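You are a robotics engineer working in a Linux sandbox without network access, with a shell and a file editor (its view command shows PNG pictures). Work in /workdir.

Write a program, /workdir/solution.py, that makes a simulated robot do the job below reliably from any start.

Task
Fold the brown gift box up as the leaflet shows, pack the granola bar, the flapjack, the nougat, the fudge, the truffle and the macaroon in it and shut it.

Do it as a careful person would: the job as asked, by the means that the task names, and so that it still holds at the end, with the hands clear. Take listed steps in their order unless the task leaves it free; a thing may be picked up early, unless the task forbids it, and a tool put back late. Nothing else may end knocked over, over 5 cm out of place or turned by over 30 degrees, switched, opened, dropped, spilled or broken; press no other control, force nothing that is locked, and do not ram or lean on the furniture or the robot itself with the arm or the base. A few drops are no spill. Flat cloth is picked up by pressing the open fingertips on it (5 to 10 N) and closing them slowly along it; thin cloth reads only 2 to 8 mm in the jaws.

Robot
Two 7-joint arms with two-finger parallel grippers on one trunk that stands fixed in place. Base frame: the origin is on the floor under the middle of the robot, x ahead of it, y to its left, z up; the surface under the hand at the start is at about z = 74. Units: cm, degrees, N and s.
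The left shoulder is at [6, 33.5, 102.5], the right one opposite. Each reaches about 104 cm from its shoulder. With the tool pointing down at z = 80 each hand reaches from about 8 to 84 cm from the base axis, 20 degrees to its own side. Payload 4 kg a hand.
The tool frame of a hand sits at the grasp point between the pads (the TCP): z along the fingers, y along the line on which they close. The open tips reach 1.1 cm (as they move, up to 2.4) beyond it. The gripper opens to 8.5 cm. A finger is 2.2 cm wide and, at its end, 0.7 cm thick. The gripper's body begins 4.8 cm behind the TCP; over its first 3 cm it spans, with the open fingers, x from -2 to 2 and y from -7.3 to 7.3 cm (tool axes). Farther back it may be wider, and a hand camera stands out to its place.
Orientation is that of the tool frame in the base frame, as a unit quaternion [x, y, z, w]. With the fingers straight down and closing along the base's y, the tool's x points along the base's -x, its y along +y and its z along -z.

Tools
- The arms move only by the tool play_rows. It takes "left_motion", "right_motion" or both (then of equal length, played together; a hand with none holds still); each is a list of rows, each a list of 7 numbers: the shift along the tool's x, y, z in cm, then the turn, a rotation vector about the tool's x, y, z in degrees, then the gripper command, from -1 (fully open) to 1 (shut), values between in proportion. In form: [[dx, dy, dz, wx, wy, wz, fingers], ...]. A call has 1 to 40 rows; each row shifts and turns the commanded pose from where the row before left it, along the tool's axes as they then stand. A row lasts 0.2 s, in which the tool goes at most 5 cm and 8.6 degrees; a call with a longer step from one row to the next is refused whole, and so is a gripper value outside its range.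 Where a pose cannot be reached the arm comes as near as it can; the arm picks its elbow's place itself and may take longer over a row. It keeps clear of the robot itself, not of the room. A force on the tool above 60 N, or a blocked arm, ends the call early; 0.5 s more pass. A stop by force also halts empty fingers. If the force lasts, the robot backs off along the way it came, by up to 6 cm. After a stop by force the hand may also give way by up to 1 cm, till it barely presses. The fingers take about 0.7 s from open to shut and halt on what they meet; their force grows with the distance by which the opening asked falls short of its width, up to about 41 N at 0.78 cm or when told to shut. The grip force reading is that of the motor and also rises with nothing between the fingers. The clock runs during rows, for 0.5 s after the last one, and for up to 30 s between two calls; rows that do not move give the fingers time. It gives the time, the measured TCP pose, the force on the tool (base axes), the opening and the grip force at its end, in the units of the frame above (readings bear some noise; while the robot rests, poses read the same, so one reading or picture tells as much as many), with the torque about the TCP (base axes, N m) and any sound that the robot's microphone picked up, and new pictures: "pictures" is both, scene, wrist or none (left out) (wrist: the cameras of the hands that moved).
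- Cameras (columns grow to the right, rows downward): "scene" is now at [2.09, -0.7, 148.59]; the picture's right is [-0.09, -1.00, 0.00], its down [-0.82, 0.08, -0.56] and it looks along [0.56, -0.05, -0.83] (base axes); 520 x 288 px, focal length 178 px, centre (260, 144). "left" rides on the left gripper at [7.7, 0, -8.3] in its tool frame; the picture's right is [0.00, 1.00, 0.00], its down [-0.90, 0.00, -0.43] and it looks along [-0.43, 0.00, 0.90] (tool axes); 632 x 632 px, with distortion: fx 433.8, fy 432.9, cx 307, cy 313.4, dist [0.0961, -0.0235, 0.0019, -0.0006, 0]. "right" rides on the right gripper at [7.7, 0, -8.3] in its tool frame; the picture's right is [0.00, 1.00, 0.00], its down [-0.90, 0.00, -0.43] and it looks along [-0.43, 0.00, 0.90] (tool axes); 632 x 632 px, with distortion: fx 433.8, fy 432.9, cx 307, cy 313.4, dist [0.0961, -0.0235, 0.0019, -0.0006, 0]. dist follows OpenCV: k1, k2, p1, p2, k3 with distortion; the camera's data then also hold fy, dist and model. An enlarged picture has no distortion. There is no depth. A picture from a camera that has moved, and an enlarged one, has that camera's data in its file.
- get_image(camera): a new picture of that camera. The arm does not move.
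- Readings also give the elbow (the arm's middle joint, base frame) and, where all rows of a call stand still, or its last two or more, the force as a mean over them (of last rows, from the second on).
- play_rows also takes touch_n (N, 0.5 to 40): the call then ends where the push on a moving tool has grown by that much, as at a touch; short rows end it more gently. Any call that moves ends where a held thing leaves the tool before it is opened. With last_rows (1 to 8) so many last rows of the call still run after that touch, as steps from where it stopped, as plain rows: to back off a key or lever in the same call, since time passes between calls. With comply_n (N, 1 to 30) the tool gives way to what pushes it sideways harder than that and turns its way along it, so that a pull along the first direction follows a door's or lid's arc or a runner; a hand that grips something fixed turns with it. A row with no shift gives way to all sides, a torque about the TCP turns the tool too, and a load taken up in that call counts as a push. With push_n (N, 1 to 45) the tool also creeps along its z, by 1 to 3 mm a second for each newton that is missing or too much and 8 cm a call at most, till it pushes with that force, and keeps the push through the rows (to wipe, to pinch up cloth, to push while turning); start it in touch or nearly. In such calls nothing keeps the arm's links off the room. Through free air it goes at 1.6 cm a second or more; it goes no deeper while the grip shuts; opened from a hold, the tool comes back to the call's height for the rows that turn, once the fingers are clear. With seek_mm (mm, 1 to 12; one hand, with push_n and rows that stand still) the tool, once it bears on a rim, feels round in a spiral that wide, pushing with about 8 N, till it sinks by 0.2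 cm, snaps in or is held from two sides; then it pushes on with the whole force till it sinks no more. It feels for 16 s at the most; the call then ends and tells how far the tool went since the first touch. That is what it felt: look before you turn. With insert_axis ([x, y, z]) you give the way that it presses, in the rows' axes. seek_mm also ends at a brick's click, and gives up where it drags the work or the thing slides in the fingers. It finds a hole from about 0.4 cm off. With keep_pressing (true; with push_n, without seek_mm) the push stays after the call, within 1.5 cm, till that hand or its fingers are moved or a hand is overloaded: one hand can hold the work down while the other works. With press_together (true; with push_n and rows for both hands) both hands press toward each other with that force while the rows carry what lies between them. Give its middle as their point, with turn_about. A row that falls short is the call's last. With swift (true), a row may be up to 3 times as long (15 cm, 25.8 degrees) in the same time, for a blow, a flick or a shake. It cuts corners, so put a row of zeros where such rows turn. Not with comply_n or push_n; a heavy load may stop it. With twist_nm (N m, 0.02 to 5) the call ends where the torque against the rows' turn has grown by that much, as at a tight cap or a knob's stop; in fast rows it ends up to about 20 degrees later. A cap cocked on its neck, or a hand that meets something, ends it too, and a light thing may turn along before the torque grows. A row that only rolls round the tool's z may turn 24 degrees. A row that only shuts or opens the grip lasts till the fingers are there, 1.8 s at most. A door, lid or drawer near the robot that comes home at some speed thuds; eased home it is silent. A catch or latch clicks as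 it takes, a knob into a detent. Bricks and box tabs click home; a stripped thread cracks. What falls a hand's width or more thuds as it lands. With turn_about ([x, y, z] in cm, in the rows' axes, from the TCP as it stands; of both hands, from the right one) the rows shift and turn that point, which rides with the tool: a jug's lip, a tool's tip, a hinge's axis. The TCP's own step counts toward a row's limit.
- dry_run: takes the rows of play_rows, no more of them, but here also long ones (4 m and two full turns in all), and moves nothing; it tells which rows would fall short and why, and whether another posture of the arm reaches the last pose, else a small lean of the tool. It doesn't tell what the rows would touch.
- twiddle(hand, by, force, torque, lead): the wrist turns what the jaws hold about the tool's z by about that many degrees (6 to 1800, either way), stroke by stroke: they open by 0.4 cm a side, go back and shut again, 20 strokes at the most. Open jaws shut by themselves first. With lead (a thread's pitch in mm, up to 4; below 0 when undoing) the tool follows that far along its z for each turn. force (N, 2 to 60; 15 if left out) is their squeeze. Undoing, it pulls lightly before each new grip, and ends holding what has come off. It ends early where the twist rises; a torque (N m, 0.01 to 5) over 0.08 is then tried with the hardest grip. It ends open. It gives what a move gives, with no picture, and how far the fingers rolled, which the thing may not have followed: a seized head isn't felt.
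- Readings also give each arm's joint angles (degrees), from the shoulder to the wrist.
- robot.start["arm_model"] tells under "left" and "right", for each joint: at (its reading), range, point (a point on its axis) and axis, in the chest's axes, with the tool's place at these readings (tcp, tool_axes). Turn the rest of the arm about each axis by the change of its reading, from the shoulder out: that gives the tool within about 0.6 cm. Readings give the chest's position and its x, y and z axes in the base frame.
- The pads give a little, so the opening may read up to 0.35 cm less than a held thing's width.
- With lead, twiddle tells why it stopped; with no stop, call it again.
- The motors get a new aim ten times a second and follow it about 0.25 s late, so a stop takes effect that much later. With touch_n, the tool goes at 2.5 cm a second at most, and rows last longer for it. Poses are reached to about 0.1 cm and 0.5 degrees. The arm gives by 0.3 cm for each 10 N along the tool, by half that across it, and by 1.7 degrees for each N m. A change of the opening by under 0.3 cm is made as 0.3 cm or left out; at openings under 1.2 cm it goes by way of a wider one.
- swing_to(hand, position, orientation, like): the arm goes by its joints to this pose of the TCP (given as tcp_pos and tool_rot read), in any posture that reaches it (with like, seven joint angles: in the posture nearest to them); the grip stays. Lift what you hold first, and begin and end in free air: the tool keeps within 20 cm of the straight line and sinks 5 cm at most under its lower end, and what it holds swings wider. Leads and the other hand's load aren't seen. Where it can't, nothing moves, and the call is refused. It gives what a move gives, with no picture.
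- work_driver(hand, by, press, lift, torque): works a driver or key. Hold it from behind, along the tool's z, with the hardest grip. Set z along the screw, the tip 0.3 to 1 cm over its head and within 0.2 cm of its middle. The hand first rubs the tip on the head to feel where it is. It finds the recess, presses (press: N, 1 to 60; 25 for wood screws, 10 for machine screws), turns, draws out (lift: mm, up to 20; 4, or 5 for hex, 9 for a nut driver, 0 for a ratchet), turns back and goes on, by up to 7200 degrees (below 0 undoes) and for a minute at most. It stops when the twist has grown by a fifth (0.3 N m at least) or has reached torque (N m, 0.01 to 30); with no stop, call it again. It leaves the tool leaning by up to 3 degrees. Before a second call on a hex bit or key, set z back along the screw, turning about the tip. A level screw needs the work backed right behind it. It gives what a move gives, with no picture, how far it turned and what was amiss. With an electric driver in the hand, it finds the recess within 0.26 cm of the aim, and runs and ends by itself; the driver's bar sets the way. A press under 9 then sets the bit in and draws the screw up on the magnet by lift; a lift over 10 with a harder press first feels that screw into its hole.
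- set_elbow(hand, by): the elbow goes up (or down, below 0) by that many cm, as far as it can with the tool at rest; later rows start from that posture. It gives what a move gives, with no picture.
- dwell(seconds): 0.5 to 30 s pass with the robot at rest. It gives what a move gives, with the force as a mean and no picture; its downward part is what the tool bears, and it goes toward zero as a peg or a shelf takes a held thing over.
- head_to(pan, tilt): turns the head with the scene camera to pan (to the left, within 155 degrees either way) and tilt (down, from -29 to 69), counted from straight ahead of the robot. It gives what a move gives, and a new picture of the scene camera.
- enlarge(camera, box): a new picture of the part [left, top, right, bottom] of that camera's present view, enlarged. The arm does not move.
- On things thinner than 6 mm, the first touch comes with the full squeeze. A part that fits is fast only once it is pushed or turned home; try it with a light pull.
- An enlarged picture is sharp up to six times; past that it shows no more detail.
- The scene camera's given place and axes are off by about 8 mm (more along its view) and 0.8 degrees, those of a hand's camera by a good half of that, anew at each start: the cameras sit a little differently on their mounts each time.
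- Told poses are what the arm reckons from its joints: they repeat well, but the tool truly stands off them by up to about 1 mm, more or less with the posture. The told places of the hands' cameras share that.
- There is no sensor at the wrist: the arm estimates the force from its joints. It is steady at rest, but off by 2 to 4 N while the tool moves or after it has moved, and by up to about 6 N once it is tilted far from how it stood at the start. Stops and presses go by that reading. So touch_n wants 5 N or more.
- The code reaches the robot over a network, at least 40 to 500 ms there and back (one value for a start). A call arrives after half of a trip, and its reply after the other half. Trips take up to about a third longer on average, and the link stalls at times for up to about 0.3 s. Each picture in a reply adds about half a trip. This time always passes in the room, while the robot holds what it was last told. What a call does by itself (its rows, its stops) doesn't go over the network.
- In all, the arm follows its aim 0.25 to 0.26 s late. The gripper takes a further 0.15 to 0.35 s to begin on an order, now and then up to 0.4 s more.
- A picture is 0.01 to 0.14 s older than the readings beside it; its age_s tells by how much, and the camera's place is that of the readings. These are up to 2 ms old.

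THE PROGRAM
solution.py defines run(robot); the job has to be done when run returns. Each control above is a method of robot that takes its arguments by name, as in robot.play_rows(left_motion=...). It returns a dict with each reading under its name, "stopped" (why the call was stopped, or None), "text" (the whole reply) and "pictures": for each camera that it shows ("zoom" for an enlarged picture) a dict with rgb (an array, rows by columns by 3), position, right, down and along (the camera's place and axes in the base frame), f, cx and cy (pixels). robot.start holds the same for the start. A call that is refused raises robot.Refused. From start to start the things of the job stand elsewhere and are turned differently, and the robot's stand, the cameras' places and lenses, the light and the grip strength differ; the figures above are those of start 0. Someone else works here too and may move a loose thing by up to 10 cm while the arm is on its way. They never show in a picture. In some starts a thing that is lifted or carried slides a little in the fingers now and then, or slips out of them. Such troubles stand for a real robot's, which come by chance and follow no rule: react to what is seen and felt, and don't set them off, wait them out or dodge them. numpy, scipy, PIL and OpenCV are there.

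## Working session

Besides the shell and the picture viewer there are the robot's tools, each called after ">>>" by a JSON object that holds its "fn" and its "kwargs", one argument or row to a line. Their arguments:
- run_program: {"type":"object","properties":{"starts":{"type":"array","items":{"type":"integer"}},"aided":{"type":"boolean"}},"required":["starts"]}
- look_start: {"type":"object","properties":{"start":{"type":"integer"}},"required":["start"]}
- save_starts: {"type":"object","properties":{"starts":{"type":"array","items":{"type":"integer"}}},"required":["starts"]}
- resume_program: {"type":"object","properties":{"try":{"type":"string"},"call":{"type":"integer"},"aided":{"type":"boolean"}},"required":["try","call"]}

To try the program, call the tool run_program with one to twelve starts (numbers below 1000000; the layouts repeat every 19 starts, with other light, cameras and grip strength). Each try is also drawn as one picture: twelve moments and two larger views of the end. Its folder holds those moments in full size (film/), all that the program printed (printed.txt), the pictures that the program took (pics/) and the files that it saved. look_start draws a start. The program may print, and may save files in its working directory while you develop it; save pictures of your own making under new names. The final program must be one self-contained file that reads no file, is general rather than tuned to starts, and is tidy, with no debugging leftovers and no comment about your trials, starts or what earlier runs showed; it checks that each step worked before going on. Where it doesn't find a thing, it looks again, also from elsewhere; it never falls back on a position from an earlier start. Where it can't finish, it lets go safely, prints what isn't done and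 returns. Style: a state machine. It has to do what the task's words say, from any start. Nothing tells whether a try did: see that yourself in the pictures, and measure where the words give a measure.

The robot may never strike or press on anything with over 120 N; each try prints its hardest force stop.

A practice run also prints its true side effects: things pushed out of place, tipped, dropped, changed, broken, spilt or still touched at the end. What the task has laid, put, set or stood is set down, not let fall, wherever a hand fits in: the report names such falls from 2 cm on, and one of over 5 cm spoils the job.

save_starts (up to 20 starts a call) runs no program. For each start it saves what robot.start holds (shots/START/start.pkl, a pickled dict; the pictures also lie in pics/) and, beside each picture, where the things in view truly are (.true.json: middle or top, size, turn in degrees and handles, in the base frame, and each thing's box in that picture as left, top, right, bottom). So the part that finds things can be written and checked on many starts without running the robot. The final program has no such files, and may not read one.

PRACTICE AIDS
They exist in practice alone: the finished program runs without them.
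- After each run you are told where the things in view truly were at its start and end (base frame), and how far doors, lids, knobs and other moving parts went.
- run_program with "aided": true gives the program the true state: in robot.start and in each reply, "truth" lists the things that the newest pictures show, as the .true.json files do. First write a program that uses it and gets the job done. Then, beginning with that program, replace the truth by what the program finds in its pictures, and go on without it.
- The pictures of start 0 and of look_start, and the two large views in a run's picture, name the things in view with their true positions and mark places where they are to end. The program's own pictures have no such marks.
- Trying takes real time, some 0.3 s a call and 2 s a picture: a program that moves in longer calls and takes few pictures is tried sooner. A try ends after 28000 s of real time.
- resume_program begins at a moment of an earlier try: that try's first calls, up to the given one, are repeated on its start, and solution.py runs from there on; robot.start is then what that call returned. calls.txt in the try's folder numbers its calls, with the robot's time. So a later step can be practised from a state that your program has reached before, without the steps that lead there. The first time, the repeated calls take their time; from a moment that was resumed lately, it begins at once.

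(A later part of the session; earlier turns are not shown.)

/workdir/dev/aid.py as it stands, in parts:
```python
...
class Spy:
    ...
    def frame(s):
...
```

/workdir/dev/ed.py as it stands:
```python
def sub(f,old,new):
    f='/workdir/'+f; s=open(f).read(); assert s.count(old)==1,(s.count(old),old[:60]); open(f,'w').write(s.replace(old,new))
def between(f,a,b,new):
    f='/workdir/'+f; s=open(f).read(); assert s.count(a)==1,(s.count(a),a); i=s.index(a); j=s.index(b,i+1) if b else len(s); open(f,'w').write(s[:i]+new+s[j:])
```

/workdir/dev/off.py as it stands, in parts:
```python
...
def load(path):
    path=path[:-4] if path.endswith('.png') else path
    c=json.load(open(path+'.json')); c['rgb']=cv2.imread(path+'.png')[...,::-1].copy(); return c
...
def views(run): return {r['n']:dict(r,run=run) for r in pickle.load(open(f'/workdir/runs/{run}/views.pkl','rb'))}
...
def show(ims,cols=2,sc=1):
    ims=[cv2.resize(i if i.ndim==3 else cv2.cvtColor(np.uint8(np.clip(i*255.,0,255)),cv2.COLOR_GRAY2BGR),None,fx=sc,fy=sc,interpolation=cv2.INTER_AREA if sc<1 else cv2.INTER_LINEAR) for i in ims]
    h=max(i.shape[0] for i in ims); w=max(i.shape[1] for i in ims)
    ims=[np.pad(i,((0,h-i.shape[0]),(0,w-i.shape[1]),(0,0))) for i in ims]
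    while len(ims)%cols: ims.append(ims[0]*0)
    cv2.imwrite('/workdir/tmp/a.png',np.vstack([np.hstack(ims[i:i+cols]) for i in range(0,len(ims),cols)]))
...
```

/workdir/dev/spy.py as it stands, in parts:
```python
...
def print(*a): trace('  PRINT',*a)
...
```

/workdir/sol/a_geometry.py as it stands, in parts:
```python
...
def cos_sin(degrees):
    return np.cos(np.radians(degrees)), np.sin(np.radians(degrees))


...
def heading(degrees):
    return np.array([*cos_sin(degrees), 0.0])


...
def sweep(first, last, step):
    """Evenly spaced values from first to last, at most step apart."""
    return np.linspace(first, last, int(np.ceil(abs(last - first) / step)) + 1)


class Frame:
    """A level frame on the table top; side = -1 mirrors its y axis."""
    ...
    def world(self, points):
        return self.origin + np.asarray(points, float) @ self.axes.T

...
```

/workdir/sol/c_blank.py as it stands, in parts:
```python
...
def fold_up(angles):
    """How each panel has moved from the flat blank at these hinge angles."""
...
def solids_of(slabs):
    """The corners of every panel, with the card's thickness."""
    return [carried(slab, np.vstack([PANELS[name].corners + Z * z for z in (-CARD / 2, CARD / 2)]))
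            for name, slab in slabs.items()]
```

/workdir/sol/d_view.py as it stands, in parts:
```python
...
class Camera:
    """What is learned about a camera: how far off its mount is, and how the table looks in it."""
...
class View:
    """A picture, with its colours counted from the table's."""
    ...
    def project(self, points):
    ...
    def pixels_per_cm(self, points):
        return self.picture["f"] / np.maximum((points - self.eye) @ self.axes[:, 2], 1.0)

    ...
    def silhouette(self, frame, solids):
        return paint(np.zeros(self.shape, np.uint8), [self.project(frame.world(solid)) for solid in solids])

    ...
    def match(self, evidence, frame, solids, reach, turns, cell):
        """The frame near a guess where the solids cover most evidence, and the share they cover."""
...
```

View /workdir/tmp/a.png

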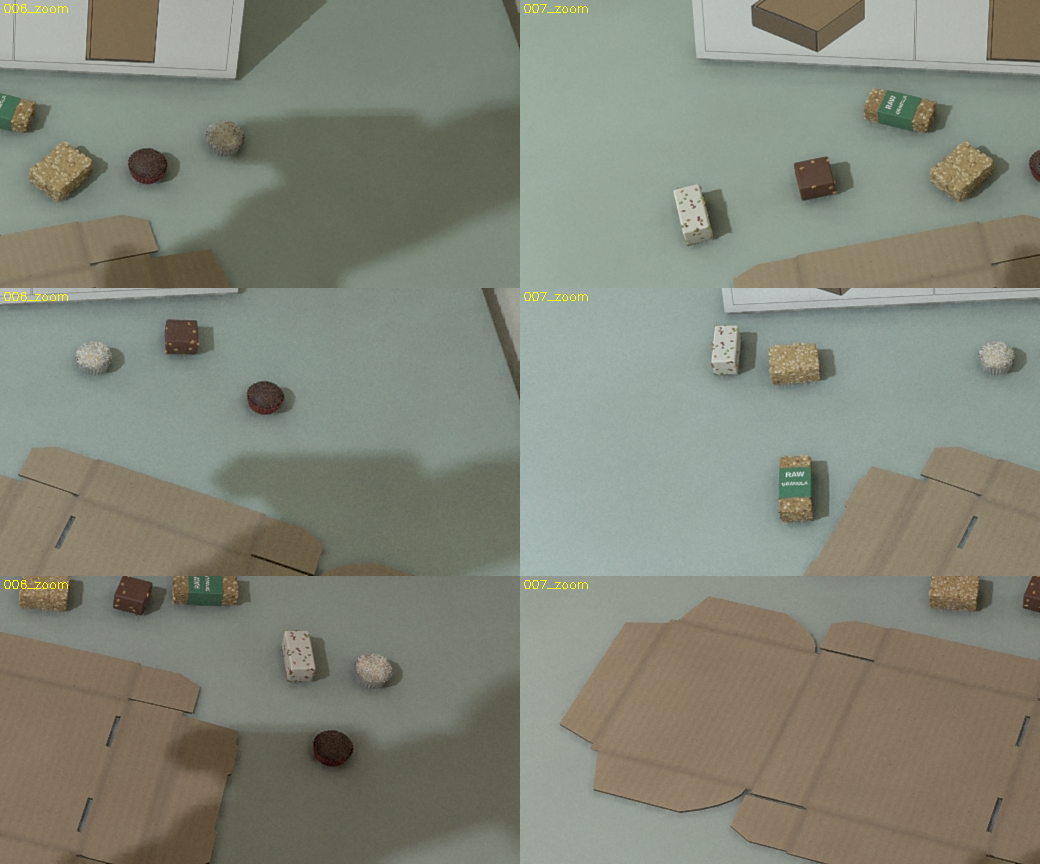

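```bash
cd /workdir && cat > tmp/s1.py <<'E'
exec(open('/workdir/dev/off.py').read())
cal=pickle.load(open('/workdir/tmp/cal.pkl','rb'))
print(type(cal), list(cal)[:10] if isinstance(cal,dict) else len(cal))
k=list(cal)[0]; print(cal[k])
t=pickle.load(open('/workdir/runs/034_start22/truth.pkl','rb')); print(list(t)); print([ (n,v.get('centre'),v.get('yaw')) for n,v in t[6].items() if 'foot_top_z' in v])
E
python3 tmp/s1.py; dev/mont 3 0.55 runs/034_start22/pics/027_left.png runs/034_start22/pics/031_left.png runs/034_start22/pics/035_right.png
```

```text
<class 'dict'> ['runs/034_start22', 'runs/034_start23', 'runs/034_start24', 'runs/034_start27', 'runs/034_start29', 'runs/034_start30', 'runs/034_start31', 'runs/034_start36']
({'zoom': (array([ 0.3 ,  0.68,  0.03, -0.07,  0.17,  0.39]), array([-0.16,  0.11,  4.92], dtype=float32)), 'left': (array([ 0.48, -0.14, -0.3 , -0.09, -0.68, -0.4 ]), array([-0.1 ,  0.08,  4.96], dtype=float32)), 'right': (array([-0.13, -0.02, -0.3 ,  0.21,  0.38,  0.07]), array([-0.12,  0.12,  4.92], dtype=float32))}, array([40.73,  1.6 , 12.5 ]), 1)
[2, 3, 4, 5, 6, 8, 10, 12, 15, 17, 19, 22, 25, 28, 30, 35, 36]
[('brown gift box', [40.7, 1.5, 74.1], 12.0), ('granola bar', [67.7, 3.6, 74.8], -18.0), ('flapjack', [60.5, -2.0, 74.9], 47.0), ('nougat', [56.0, 21.2, 75.0], 107.0), ('fudge', [59.7, 11.0, 75.0], -165.0), ('truffle', [61.0, -9.6, 75.1], -59.0), ('macaroon', [64.1, -16.8, 75.1], 28.0)]
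```

View /workdir/tmp/a.png

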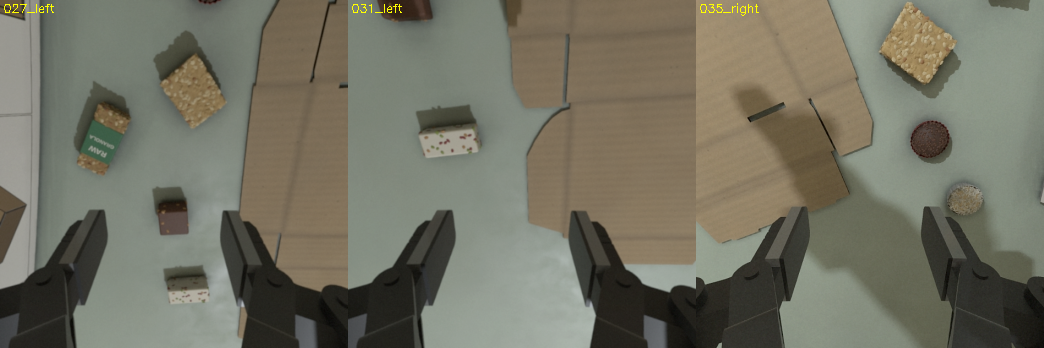

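```bash
cd /workdir && cat > tmp/s0.py <<'E'
exec(open('/workdir/dev/off.py').read())
cal=pickle.load(open('/workdir/tmp/cal.pkl','rb'))
SZ={'granola bar':(2.8,6.2,1.7),'flapjack':(3.6,4.6,1.8),'nougat':(2.4,5,2),'fudge':(3.2,3.2,2),'truffle':(3.5,3.5,2.2),'macaroon':(3.5,3.5,2.2)}
def samples():
    for d,(cams,place,side) in cal.items():
        t=pickle.load(open(f'/workdir/{d}/truth.pkl','rb')); keys=sorted(t)
        fs=sorted(glob.glob(f'/workdir/{d}/pics/*.png'))
        for i in (5,6,7,14,15,16):
            kind=fs[i].split('_')[-1][:-4]; c=Camera(); c.mount,c.table_tone=cams[kind]
            tr=t[keys[i-3]]
            yield d,i,kind,View(load(fs[i]),c),{n:Frame(*v['centre'][:2],v['yaw']) for n,v in tr.items() if n in SZ},Frame(*place,side)
E
cat > tmp/s1.py <<'E'
exec(open('/workdir/tmp/s0.py').read())
def solid(n,s=1):
    w,l,h=SZ[n]
    if n in('truffle','macaroon'): return np.array([(*(w/2*s*np.array(cos_sin(a))),z) for a in range(0,360,30) for z in (.3,h*.7)])
    return np.array([(a*w/2*s,b*l/2*s,z) for a in(-1,1) for b in(-1,1) for z in (0.2,h-.2)])
res={}
ims=[]
for d,i,kind,v,tr,box in samples():
    for n,f in tr.items():
        p=v.project(f.origin)
        if not(20<p[0]<v.shape[1]-20 and 20<p[1]<min(v.shape[0]-20,380)): continue
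        m=v.silhouette(f,[solid(n,.8)])>0
        rough=np.abs(v.light-cv2.GaussianBlur(v.light,(0,0),0.2*float(v.pixels_per_cm(f.origin))))
        res.setdefault((n,'o' if i==5 else 'z' if i<8 else 'w'),[]).append([*np.percentile(v.red[m],[15,50,85]),*np.percentile(v.yellow[m],[15,50,85]),*np.percentile(v.light[m],[15,50,85]),np.median(rough[m])])
for k in sorted(res):
    a=np.array(res[k]); print(k,len(a),'\n   min',a.min(0),'\n   max',a.max(0))
E
python3 tmp/s1.py
```

```text
('flapjack', 'o') 8 
   min [ 0.13  0.14  0.14  0.23  0.28  0.31 -0.73 -0.28 -0.22  0.01] 
   max [ 0.15  0.16  0.17  0.26  0.3   0.35 -0.34 -0.17 -0.1   0.02]
('flapjack', 'w') 8 
   min [ 0.12  0.14  0.15  0.23  0.32  0.34 -0.67 -0.58 -0.46  0.04] 
   max [ 0.14  0.15  0.16  0.29  0.37  0.4  -0.18 -0.1   0.02  0.05]
('flapjack', 'z') 10 
   min [ 0.13  0.14  0.14  0.25  0.31  0.35 -0.85 -0.3  -0.19  0.04] 
   max [ 0.15  0.16  0.17  0.27  0.34  0.39 -0.3  -0.15 -0.04  0.05]
('fudge', 'o') 8 
   min [ 0.16  0.32  0.38  0.09  0.13  0.16 -1.47 -1.2  -1.03  0.03] 
   max [ 0.21  0.36  0.41  0.12  0.17  0.25 -1.29 -0.99 -0.85  0.05]
('fudge', 'w') 3 
   min [ 0.35  0.38  0.4   0.08  0.1   0.12 -1.18 -1.14 -1.11  0.02] 
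   max [ 0.36  0.38  0.4   0.12  0.14  0.17 -1.12 -1.   -0.85  0.05]
('fudge', 'z') 10 
   min [ 0.29  0.38  0.4   0.1   0.13  0.2  -1.62 -1.21 -1.12  0.03] 
   max [ 0.35  0.4   0.42  0.14  0.17  0.28 -1.3  -1.01 -0.97  0.05]
('granola bar', 'o') 8 
   min [-0.53 -0.29  0.14  0.13  0.23  0.3  -1.1  -0.64 -0.43  0.02] 
   max [-0.34 -0.09  0.17  0.18  0.26  0.36 -0.49 -0.36 -0.21  0.05]
('granola bar', 'w') 9 
   min [-0.59 -0.38  0.17  0.15  0.2   0.31 -0.76 -0.73 -0.55  0.04] 
   max [-0.49 -0.18  0.19  0.2   0.26  0.39 -0.29 -0.26 -0.08  0.06]
('granola bar', 'z') 7 
   min [-0.57 -0.41  0.16  0.15  0.24  0.34 -1.06 -0.63 -0.49  0.04] 
   max [-0.53 -0.1   0.18  0.22  0.27  0.37 -0.47 -0.41 -0.2   0.07]
('macaroon', 'o') 8 
   min [ 0.06  0.1   0.11  0.01  0.04  0.06 -0.86 -0.56 -0.47  0.01] 
   max [ 0.08  0.11  0.13  0.14  0.16  0.19 -0.32 -0.06  0.01  0.02]
('macaroon', 'w') 7 
   min [ 0.08  0.1   0.11 -0.01  0.03  0.08 -0.67 -0.55 -0.47  0.03] 
   max [ 0.1   0.11  0.12  0.16  0.19  0.26 -0.16  0.03  0.13  0.05]
('macaroon', 'z') 10 
   min [ 0.09  0.1   0.11 -0.01  0.04  0.09 -0.84 -0.57 -0.48  0.03] 
   max [ 0.1   0.12  0.13  0.13  0.17  0.21 -0.26 -0.02  0.09  0.05]
('nougat', 'o') 8 
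   min [ 0.07  0.09  0.11 -0.01  0.    0.04 -0.93 -0.46 -0.35  0.02] 
   max [ 0.09  0.11  0.13  0.13  0.15  0.18 -0.23  0.19  0.26  0.04]
('nougat', 'w') 10 
   min [ 0.06  0.09  0.1  -0.01 -0.01  0.03 -0.7  -0.4  -0.38  0.06] 
   max [0.09 0.1  0.14 0.15 0.16 0.21 0.07 0.26 0.28 0.07]
('nougat', 'z') 10 
   min [ 0.07  0.09  0.12 -0.01  0.    0.05 -0.78 -0.47 -0.35  0.04] 
   max [ 0.09  0.11  0.15  0.13  0.15  0.19 -0.21  0.23  0.28  0.06]
('truffle', 'o') 8 
   min [ 0.12  0.31  0.36 -0.01  0.05  0.11 -2.27 -1.92 -1.66  0.04] 
   max [ 0.27  0.38  0.45  0.15  0.23  0.31 -1.43 -1.25 -0.99  0.06]
('truffle', 'w') 10 
   min [ 0.29  0.32  0.36  0.01  0.06  0.09 -1.93 -1.77 -1.68  0.04] 
   max [ 0.32  0.35  0.39  0.14  0.17  0.23 -1.3  -1.16 -1.02  0.07]
('truffle', 'z') 8 
   min [ 0.29  0.35  0.42  0.    0.06  0.11 -2.25 -1.89 -1.75  0.04] 
   max [ 0.34  0.39  0.69  0.14  0.21  0.27 -1.58 -1.32 -1.14  0.07]
```

```bash
cd /workdir && cat > tmp/s2.py <<'E'
exec(open('/workdir/tmp/s0.py').read())
ims=[]
def solid(n):
    w,l,h=SZ[n]
    if n in('truffle','macaroon'): return np.array([r*heading(a)+z*Z for a in range(0,360,20) for r,z in ((1.35,0),(1.75,1.3),(1.1,2.0),(0.3,2.2))])
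    return np.array([(a*w/2,b*l/2,z) for a in(-1,1) for b in(-1,1) for z in (0,h)])
for d,i,kind,v,tr,box in samples():
    if i==5 or d[-2:] not in('22','23','29'): continue
    for n,f in tr.items():
        p=v.project(f.origin+Z); s=float(v.pixels_per_cm(f.origin)); r=int(3.6*s)
        if not(r<p[0]<v.shape[1]-r and r<p[1]<min(v.shape[0]-r,400)): continue
        x0,y0=int(p[0])-r,int(p[1])-r; k=160/(2*r)
        im=cv2.resize(bgr(v)[y0:y0+2*r,x0:x0+2*r],(160,160),interpolation=cv2.INTER_CUBIC)
        q=(v.project(f.world(solid(n)))-(x0,y0)+.5)*k-.5
        cv2.polylines(im,[cv2.convexHull(np.int32(q*16))],True,(255,80,0),1,cv2.LINE_AA,4); ims.append(im)
show(ims[:35],7)
for run in ('042_start4','042_start14','042_start0','042_start9','042_start8','042_start17','036_start12','036_start10'):
    last={}
    for n,r in views(run).items():
        for k in SZ:
            if k in r['truth']:
                c=np.array(r['truth'][k]['centre'][:2]+[r['truth'][k]['yaw']])
                if k in last and np.linalg.norm((c-last[k][1])[:2])>0.8: print(run,last[k][0],n,r['who'][-4:],k,last[k][1],c)
                last[k]=(n,c)
E
python3 tmp/s2.py
```

```text
042_start4 10 16 ['attempt', 'survey', 'overview', 'zoom'] granola bar [ 58.8  11.8 -86. ] [  59.   13. -103.]
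042_start4 19 24 ['attempt', 'survey', 'overview', 'zoom'] granola bar [  59.   13. -103.] [  60.7   20.6 -131. ]
042_start14 109 115 ['attempt', 'survey', 'overview', 'zoom'] granola bar [  60.5   17.6 -135. ] [  55.2   19.  -137. ]
036_start12 43 48 ['attempt', 'survey', 'overview', 'zoom'] granola bar [ 52.   19.7 160. ] [ 52.   21.4 162. ]
```

View /workdir/tmp/a.png

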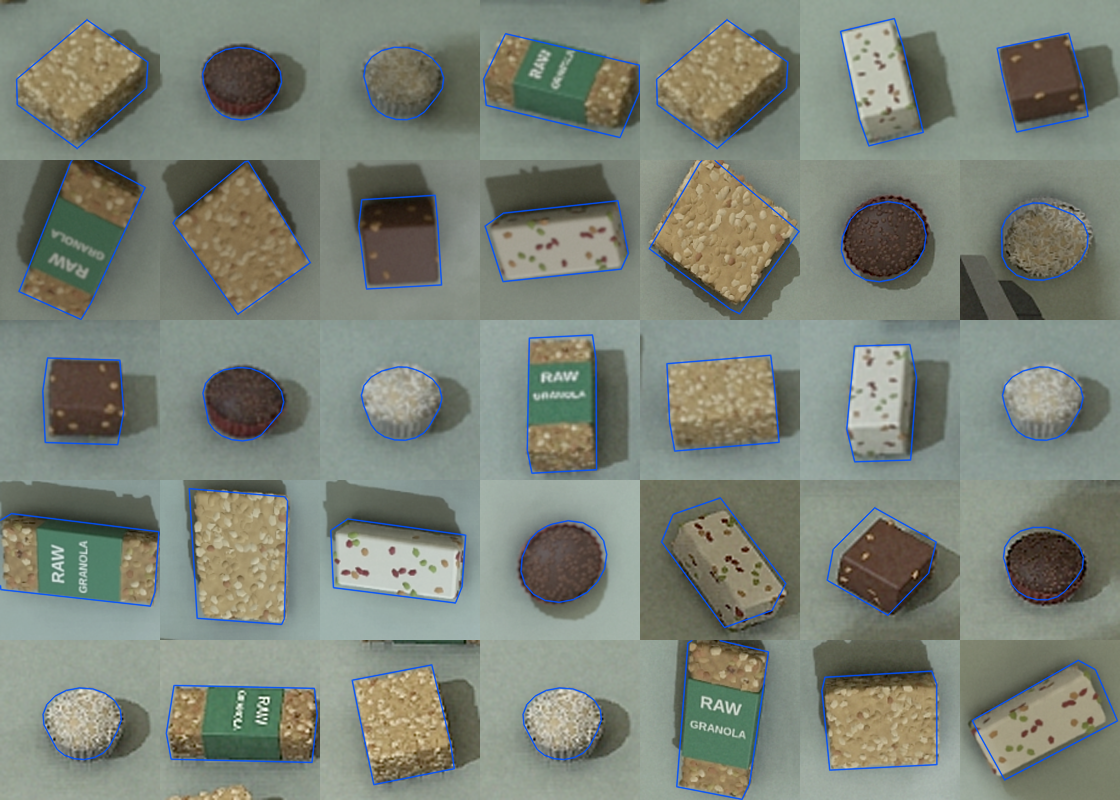

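```bash
cd /workdir && ls runs/033_start9/pics/*.png | tail -30 | xargs -n1 basename | tr '\n' ' '; dev/mont 4 0.4 $(ls runs/033_start9/pics/*{left,right}.png | sort | tail -12)
```

```text
175_scene.png 176_zoom.png 178_left.png 186_left.png 195_right.png 204_right.png 211_right.png 220_right.png 227_right.png 236_right.png 243_right.png 252_right.png 261_left.png 269_left.png 276_scene.png 277_zoom.png 
```

View /workdir/tmp/a.png

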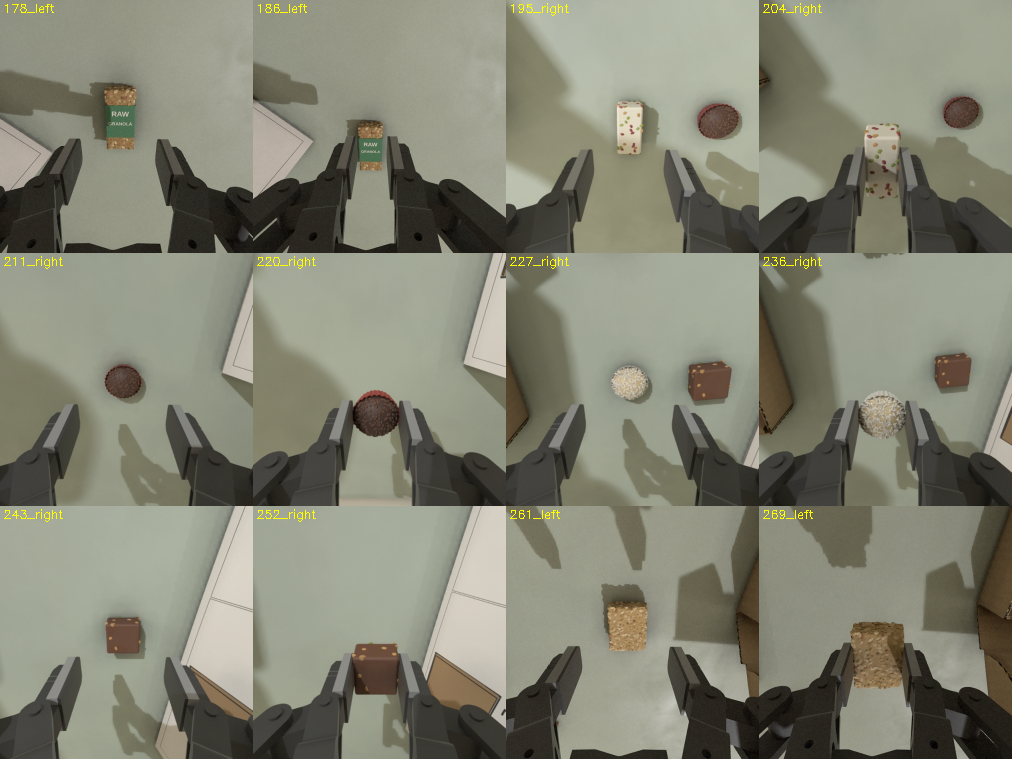

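```bash
cd /workdir && cat > sol/f_sweets.py <<'E'
# ---------------------------------------------------------------------------------- the sweets
# A sweet's own x axis runs across its width. Its slot is x, y and that axis's turn in the box frame.
# The two bars go in first, since the fingers that set them down need the room of the other slots.

Sweet = namedtuple("Sweet", "size cupped shade slot")
SWEETS = {
    "granola bar": Sweet((2.8, 6.2, 1.7), False, "banded", (-3.4, -0.2, 90)),
    "nougat": Sweet((2.4, 5.0, 2.0), False, "pale", (3.6, -0.3, 90)),
    "flapjack": Sweet((3.6, 4.6, 1.8), False, "golden", (2.9, 4.1, 0)),
    "fudge": Sweet((3.2, 3.2, 2.0), False, "dark", (-2.95, 4.3, 0)),
    "truffle": Sweet((3.5, 3.5, 2.2), True, "dark", (-2.95, -4.3, 0)),
    "macaroon": Sweet((3.5, 3.5, 2.2), True, "pale", (2.95, -4.3, 0)),
}


def body_of(sweet):
    """Points whose hull is the sweet as it lies."""
    if sweet.cupped:
        rings = ((0.38, 0), (0.5, 0.65), (0.33, 0.93), (0.1, 1))
        return np.array([r * heading(angle) + z * Z for angle in range(0, 360, 20) for r, z in rings]) * sweet.size
    return np.array(list(product(sweep(-0.49, 0.49, 0.17), sweep(-0.49, 0.49, 0.13), (0, 1)))) * sweet.size


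def shade_mask(view, shade):
    red, yellow, light = view.red, view.yellow, view.light
    golden = (red > 0.08) & (red < 0.27) & (yellow > 0.2)
    return {"golden": golden,
            "banded": golden | (red < -0.15),
            "dark": (red > 0.21) & (light < -0.5),
            "pale": (red > 0.055) & (red < 0.18) & (yellow < 0.25) & (light > -1.2)}[shade]


def sweet_evidence(view, sweet, wanted, near):
    """Per pixel, from -1 to 1: how much it speaks for the sweet. Only the wanted pixels can."""
    fleck = cv2.getStructuringElement(cv2.MORPH_ELLIPSE, (2 * int(0.3 * view.pixels_per_cm(near)) + 1,) * 2)
    own = cv2.morphologyEx(np.uint8(shade_mask(view, sweet.shade) & wanted), cv2.MORPH_CLOSE, fleck)
    return np.where(own, 1.0, np.where(view.open, -1.0, -0.2))


def fit_sweet(view, sweet, wanted, guess, reach):
    """Where near a guess the sweet fits the picture best, and how well, up to 1."""
    evidence, body = sweet_evidence(view, sweet, wanted, guess.origin), [body_of(sweet)]
    coarse, fine = ([0], [0]) if sweet.cupped else (range(-90, 90, 10), sweep(-9, 9, 1.5))
    place, _ = view.match(evidence, guess, body, reach, coarse, 0.2)
    place, share = view.match(cv2.blur(evidence, (5, 5)), place, body, 0.5, fine, 0.07)
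    green = np.mean(view.red[view.silhouette(place, body) > 0] < -0.15) if share > 0 else 0
    return place, share * ((green > 0.15) == (sweet.shade == "banded"))


E
cat > tmp/s3.py <<'E'
exec(open('/workdir/tmp/s0.py').read())
rng=np.random.default_rng(0); res={}; conf={}; t0=time.time(); cnt=0
for d,i,kind,v,tr,box in samples():
    wanted=~ndimage.binary_dilation(v.silhouette(box,solids_of(fold_up(FLAT0))),iterations=4)
    K='o' if i==5 else 'z' if i<8 else 'w'
    for n,f in tr.items():
        p=v.project(f.world(body_of(SWEETS[n])))
        if p.min()<3 or p[:,0].max()>v.shape[1]-3 or p[:,1].max()>min(v.shape[0]-3,375): continue
        for m,s in SWEETS.items():
            g=Frame(*(f.place[:2]+rng.uniform(-1,1,2)),rng.uniform(0,360))
            pl,sh=fit_sweet(v,s,wanted,g,2); cnt+=1
            if m==n:
                per=90 if n=='fudge' else 180
                res.setdefault((K,n),[]).append([*(pl.place-f.place)[:2],0 if s.cupped else (pl.yaw-f.yaw+per/2)%per-per/2,sh])
            else: conf[K,m,n]=max(conf.get((K,m,n),-1),sh)
print((time.time()-t0)/cnt)
for k in sorted(res): a=np.array(res[k]); print(k,len(a),a.min(0),a.max(0))
print({k:round(float(v),2) for k,v in sorted(conf.items()) if v>0.45})
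E
python3 tmp/s3.py
```

```text
0.017043535870716983
('o', 'flapjack') 8 [ -0.04  -0.14 -10.84   0.47] [0.28 0.05 4.93 0.57]
('o', 'fudge') 8 [ -0.37  -0.21 -19.54   0.16] [ 0.38  0.18 40.21  0.34]
('o', 'granola bar') 8 [-0.13 -0.24 -0.25  0.46] [0.41 0.21 4.94 0.58]
('o', 'macaroon') 8 [-0.13 -0.19  0.    0.52] [0.41 0.11 0.   0.62]
('o', 'nougat') 8 [-0.38 -0.2  -3.29  0.53] [0.28 0.32 2.58 0.68]
('o', 'truffle') 8 [-0.52 -0.13  0.    0.26] [-0.02  0.1   0.    0.52]
('w', 'flapjack') 5 [-0.1  -0.1  -0.47  0.85] [0.01 0.24 0.93 0.93]
('w', 'fudge') 1 [0.2  0.06 1.03 0.74] [0.2  0.06 1.03 0.74]
('w', 'granola bar') 8 [-0.12 -0.11 -0.75  0.87] [0.22 0.11 1.44 0.92]
('w', 'macaroon') 3 [-0.26  0.06  0.    0.86] [0.14 0.13 0.   0.89]
('w', 'nougat') 8 [-0.33 -0.07 -2.97  0.72] [0.14 0.07 1.15 0.8 ]
('w', 'truffle') 10 [-0.29 -0.    0.    0.88] [0.23 0.26 0.   0.93]
('z', 'flapjack') 8 [-0.   -0.12 -1.85  0.76] [0.23 0.12 3.6  0.8 ]
('z', 'fudge') 8 [ -0.3   -0.21 -14.14   0.56] [ 0.33  0.21 11.5   0.62]
('z', 'granola bar') 6 [-0.07 -0.09 -0.76  0.78] [0.25 0.28 2.17 0.81]
('z', 'macaroon') 10 [-0.19 -0.13  0.    0.76] [0.3  0.11 0.   0.85]
('z', 'nougat') 10 [-0.43 -0.16 -2.89  0.67] [0.34 0.27 3.24 0.78]
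('z', 'truffle') 8 [-0.45 -0.09  0.    0.76] [0.03 0.15 0.   0.83]
{('o', 'macaroon', 'nougat'): 0.84, ('o', 'truffle', 'fudge'): 0.63, ('w', 'fudge', 'truffle'): 0.52, ('w', 'macaroon', 'nougat'): 0.82, ('w', 'nougat', 'macaroon'): 0.48, ('w', 'truffle', 'fudge'): 0.85, ('z', 'macaroon', 'nougat'): 0.92, ('z', 'truffle', 'fudge'): 0.94}
```

```bash
cd /workdir && python3 - <<'E'
exec(open('dev/ed.py').read())
between('sol/f_sweets.py','def sweet_evidence',None,'''def grown(mask, pixels):
    return cv2.distanceTransform(np.uint8(mask == 0), cv2.DIST_L2, 3) <= pixels


def fit_sweet(view, sweet, things, guess, reach):
    """Where near a guess the sweet fits a mask of things best, and how well, up to 1."""
    scale, body = view.pixels_per_cm(guess.origin), [body_of(sweet)]
    tinted = cv2.GaussianBlur(np.float32(shade_mask(view, sweet.shade) & things), (0, 0), 0.2 * scale) > 0.5
    own = things & grown(tinted, 0.35 * scale)
    evidence = np.where(own, 1.0, np.where(view.open, -1.0, 0.0))
    coarse, fine = ([0], [0]) if sweet.cupped else (range(-90, 90, 9), sweep(-12, 12, 1.5))
    place, _ = view.match(evidence, guess, body, reach, coarse, 0.15)
    place, _ = view.match(cv2.GaussianBlur(evidence, (0, 0), 0.1 * scale), place, body, 0.5, fine, 0.05)

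    inside = view.silhouette(place, body) > 0
    area = max(inside.sum(), 0.8 * np.prod(sweet.size[:2]) * scale ** 2)
    if (np.sum(inside & (view.red < -0.15)) > 0.15 * area) != (sweet.shade == "banded"):
        return place, 0.0
    return place, (evidence[inside].sum() - np.sum(own & ~inside & grown(inside, scale))) / area


''')
E
sed -i 's/^    K=/    wanted\&=~v.table\n    K=/' tmp/s3.py; python3 tmp/s3.py
```

```text
0.03240658854482168
('o', 'flapjack') 8 [-0.01 -0.03 -1.79  0.77] [0.31 0.13 2.25 0.86]
('o', 'fudge') 8 [-0.34 -0.2  -4.04  0.47] [0.35 0.2  6.71 0.7 ]
('o', 'granola bar') 8 [-0.08 -0.18 -3.17  0.49] [0.43 0.28 3.99 0.63]
('o', 'macaroon') 8 [-0.19 -0.18  0.    0.52] [0.38 0.09 0.   0.66]
('o', 'nougat') 8 [-0.38 -0.19 -3.79  0.5 ] [0.3  0.27 1.94 0.64]
('o', 'truffle') 8 [-0.47 -0.13  0.    0.74] [-0.04  0.13  0.    0.9 ]
('w', 'flapjack') 5 [-0.13 -0.14 -0.79  0.87] [0.02 0.27 0.28 0.96]
('w', 'fudge') 1 [0.17 0.03 2.03 0.89] [0.17 0.03 2.03 0.89]
('w', 'granola bar') 8 [-0.15 -0.17 -0.08  0.73] [0.19 0.11 2.   0.81]
('w', 'macaroon') 3 [-0.22  0.01  0.    0.88] [0.14 0.11 0.   0.92]
('w', 'nougat') 8 [-0.31 -0.12 -1.97  0.57] [0.14 0.08 1.96 0.75]
('w', 'truffle') 10 [-0.28 -0.02  0.    0.83] [0.26 0.31 0.   0.93]
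('z', 'flapjack') 8 [-0.   -0.03 -1.22  0.91] [0.21 0.19 1.04 0.96]
('z', 'fudge') 8 [-0.35 -0.21 -0.5   0.74] [0.31 0.18 2.11 0.84]
('z', 'granola bar') 6 [-0.08 -0.06 -1.46  0.71] [0.23 0.31 2.14 0.77]
('z', 'macaroon') 10 [-0.24 -0.13  0.    0.65] [0.28 0.11 0.   0.85]
('z', 'nougat') 10 [-0.45 -0.13 -5.71  0.54] [0.3  0.29 2.69 0.72]
('z', 'truffle') 8 [-0.39 -0.11  0.    0.81] [0.04 0.15 0.   0.88]
{('o', 'fudge', 'truffle'): 0.48, ('o', 'macaroon', 'nougat'): 0.51, ('o', 'truffle', 'fudge'): 0.87, ('w', 'fudge', 'truffle'): 0.68, ('w', 'nougat', 'macaroon'): 0.56, ('w', 'truffle', 'fudge'): 0.79, ('z', 'fudge', 'truffle'): 0.59, ('z', 'truffle', 'fudge'): 0.66}
```

```bash
cd /workdir && python3 - <<'E'
exec(open('dev/ed.py').read())
sub('sol/f_sweets.py','''    return np.array(list(product(sweep(-0.49, 0.49, 0.17), sweep(-0.49, 0.49, 0.13), (0, 1)))) * sweet.size
''','''    grid = np.array(list(product(sweep(-0.5, 0.5, 0.17), sweep(-0.5, 0.5, 0.13), (-0.5, 0.5))))
    return grid * np.subtract(sweet.size, 0.12) + Z * sweet.size[2] / 2
''')
sub('sol/f_sweets.py','''    own = things & grown(tinted, 0.35 * scale)
''','''    own = ~grown(~grown(things & grown(tinted, 0.35 * scale), 0.3 * scale), 0.3 * scale)
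''')
E
python3 tmp/s3.py
```

```text
0.03394690611607449
('o', 'flapjack') 8 [-0.01 -0.03 -2.95  0.82] [0.31 0.13 2.25 0.9 ]
('o', 'fudge') 8 [-0.34 -0.2  -1.95  0.59] [0.35 0.2  8.21 0.8 ]
('o', 'granola bar') 8 [-0.08 -0.18 -1.67  0.72] [0.43 0.28 3.08 0.88]
('o', 'macaroon') 8 [-0.19 -0.18  0.    0.52] [0.38 0.09 0.   0.66]
('o', 'nougat') 8 [-0.38 -0.19 -3.79  0.57] [0.3  0.27 1.94 0.76]
('o', 'truffle') 8 [-0.47 -0.13  0.    0.74] [-0.04  0.13  0.    0.9 ]
('w', 'flapjack') 5 [-0.13 -0.09 -0.07  0.84] [0.02 0.27 1.53 0.94]
('w', 'fudge') 1 [0.17 0.03 0.53 0.91] [0.17 0.03 0.53 0.91]
('w', 'granola bar') 8 [-0.15 -0.12 -0.08  0.87] [0.19 0.11 2.11 0.95]
('w', 'macaroon') 3 [-0.27 -0.04  0.    0.91] [0.14 0.11 0.   0.93]
('w', 'nougat') 8 [-0.31 -0.12 -1.44  0.82] [0.14 0.08 1.34 0.92]
('w', 'truffle') 10 [-0.28 -0.02  0.    0.83] [0.26 0.31 0.   0.93]
('z', 'flapjack') 8 [-0.04 -0.08 -1.22  0.92] [0.21 0.19 1.04 0.96]
('z', 'fudge') 8 [-0.35 -0.21 -2.37  0.84] [0.31 0.18 2.36 0.9 ]
('z', 'granola bar') 6 [-0.08 -0.11 -1.46  0.92] [0.23 0.31 1.17 0.95]
('z', 'macaroon') 10 [-0.29 -0.13  0.    0.7 ] [0.28 0.11 0.   0.86]
('z', 'nougat') 10 [-0.45 -0.13 -2.71  0.73] [0.35 0.29 2.24 0.89]
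('z', 'truffle') 8 [-0.42 -0.11  0.    0.81] [0.02 0.15 0.   0.88]
{('o', 'fudge', 'truffle'): 0.55, ('o', 'macaroon', 'nougat'): 0.51, ('o', 'truffle', 'fudge'): 0.87, ('w', 'fudge', 'truffle'): 0.71, ('w', 'nougat', 'macaroon'): 0.57, ('w', 'truffle', 'fudge'): 0.79, ('z', 'fudge', 'truffle'): 0.67, ('z', 'macaroon', 'nougat'): 0.47, ('z', 'truffle', 'fudge'): 0.66}
```

```bash
cd /workdir && grep -h -o "stopped[^\"]\{0,160\}" -r runs/0*/log.txt runs/0*/printed.txt 2>/dev/null | sed 's/[0-9.]\+/N/g' | sort | uniq -c | sort -rn | head; grep -h -i "left the tool\|touch" -r runs/0*/log.txt runs/0*/printed.txt | sed 's/[0-9.]\+/N/g' | cut -c1-220 | sort | uniq -c | sort -rn | head -12; grep -n "fudge" -A14 runs/033_start9/log.txt | cut -c1-170 | head -40
```

```text
     10 stopped in row N (right hand): the arm was blocked (upper arm on something outside); the commanded pose is now the measured one
      5 stopped in row N (right hand): the held thing left the tool; the commanded pose is now the measured one
      3 stopped in row N (right hand): the force on the tool passed its limit at N N (the readings are from after the stop); the commanded pose is now the measured one
      2 stopped in row N (right hand): the arm was blocked (upper arm on something outside); the commanded pose is now the measured one ['right'] [(array([N, N, N]),
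      2 stopped in row N (left hand): the held thing left the tool; the commanded pose is now the measured one
      2 stopped in row N (left hand): the force on the tool passed its limit at N N (the readings are from after the stop); the commanded pose is now the measured one
      1 stopped: stopped in row N (right hand): the arm was blocked; the commanded pose is now the measured one
      1 stopped': None, 'text': 'right hand would fall short: row N (row N: the arm would meet the other arm; short by N cm and N degrees; no clear posture reaches the las
      1 stopped': None, 'text': 'right hand would fall short: row N (row N: joint N, N at its end (N is at the shoulder); short by N cm and N degrees; another posture of 
      1 stopped': None, 'text': 'every row is in reach', 'every row is in reach': '', 'truth': [{'name': 'brown gift box', 'centre': [N, -N, N], 'size': [N, N, N
      5    TEXT N stopped in row N (right hand): the held thing left the tool; the commanded pose is now the measured one
      2    TEXT N stopped in row N (left hand): the held thing left the tool; the commanded pose is now the measured one
      1 touch tip [-N N  N] lag [-N  N  N] F [-N  N  N ] op N elb -N #N t=N fw=N iw=N lfe=N llw=N ls=N l=-N lf=N rfe=N rs=N wt=N box [N, -N, N] N N
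      1 STOP stopped in row N (right hand): the held thing left the tool; the commanded pose is now the measured one [] [(array([N, N , N]), [N, N, -N, N, N, N, -N], [N, -N, N])]
      1 STOP stopped in row N (right hand): the held thing left the tool; the commanded pose is now the measured one [] [(array([-N,  N, -N]), [N, N, -N, N, N, N, -N], [N, -N, N])]
      1 STOP stopped in row N (right hand): the held thing left the tool; the commanded pose is now the measured one ['right'] [(array([N, N, N]), [N, N, -N, N, N, N, N], [N, -N, N])]
      1 STOP stopped in row N (right hand): the held thing left the tool; the commanded pose is now the measured one ['right'] [(array([ N, -N, -N]), [N, N, -N, N, N, N, N], [N, -N, N])]
      1 STOP stopped in row N (right hand): the held thing left the tool; the commanded pose is now the measured one ['right'] [(array([ -N,  -N, -N]), [N, N, -N, N, N, N, N], [N, -N, N])]
      1 STOP stopped in row N (left hand): the held thing left the tool; the commanded pose is now the measured one [] [(array([N, N, N]), [N, N, -N, N, -N, N, -N], [N, N, N])]
      1 STOP stopped in row N (left hand): the held thing left the tool; the commanded pose is now the measured one ['left'] [(array([  N, -N, -N]), [N, N, -N, N, N, N, -N], [N, N, N])]
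36:fudge ask 3.8 op 3.83 f 0.0
37:fudge ask 3.5 op 3.56 f 0.2
38:fudge ask 3.2 op 3.23 f 0.1
39:fudge ask 2.9 op 3.07 f 2.8
40:fudge ask 2.6 op 3.0 f 7.9
41-lifted tip [27.06 -4.11  8.07] lag [-0.08  0.04  0.03] F [ 1.74 -1.19  0.1 ] op 3.0 elb -21 #77 t=526 iw=99 llw=93 lf=66 rbe=87 rlw=92 rs=89 wt=80 box [40.1, -3.2, 74.
42-   TEXT 80 stopped in row 1 (right hand): the held thing left the tool; the commanded pose is now the measured one
43-STOP stopped in row 1 (right hand): the held thing left the tool; the commanded pose is now the measured one ['right'] [(array([0.23, 0.15, 1.29]), [38.7, 41.5, -13.3,
44-down tip [-2.71  4.54  2.09] lag [0. 0. 0.] F [0.41 0.28 3.2 ] op 2.61 elb -16 #80 t=535 bw=41 fw=90 iw=99 lbe=88 ls=89 rbe=87 rs=89 wt=80 box [40.2, -3.2, 74.1] 3.0 0
45-open tip [-3.12  4.58  1.29] lag [-0.16  0.18  0.41] F [-3.8   0.09  9.5 ] op 4.52 elb -16 #81 t=537 bw=40 fw=90 iw=99 lbe=88 ls=89 rbe=87 rs=89 wt=80 box [40.4, -3.2,
46-   TEXT 82 stopped in row 2 (right hand): the held thing left the tool; the commanded pose is now the measured one
47-STOP stopped in row 2 (right hand): the held thing left the tool; the commanded pose is now the measured one ['right'] [(array([ -0.06,  -0.07, -12.52]), [37.1, 36.0, 
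48-flapjack ask 4.2 op 4.16 f 0.1
49-flapjack ask 3.9 op 3.89 f 0.1
50-flapjack ask 3.6 op 3.6 f 0.2
51-flapjack ask 3.3 op 3.53 f 4.2
52-flapjack ask 3.0 op 3.43 f 11.3
53-lifted tip [19.48 10.14  8.26] lag [ 0.15 -0.01  0.22] F [-0.7   0.03 -1.9 ] op 3.43 elb -34 #93 t=559 bw=40 lbe=88 lf=66 rbe=87 rlw=92 rs=89 box [40.4, -3.2, 74.1] 3.
54-down tip [3.15 3.99 1.02] lag [ 0.25 -0.09  0.18] F [-0.14  1.21 -0.2 ] op 3.43 elb -34 #96 t=566 bw=40 fw=90 iw=99 lbe=88 ls=89 rbe=87 rs=89 wt=80 box [40.4, -3.2, 74
```

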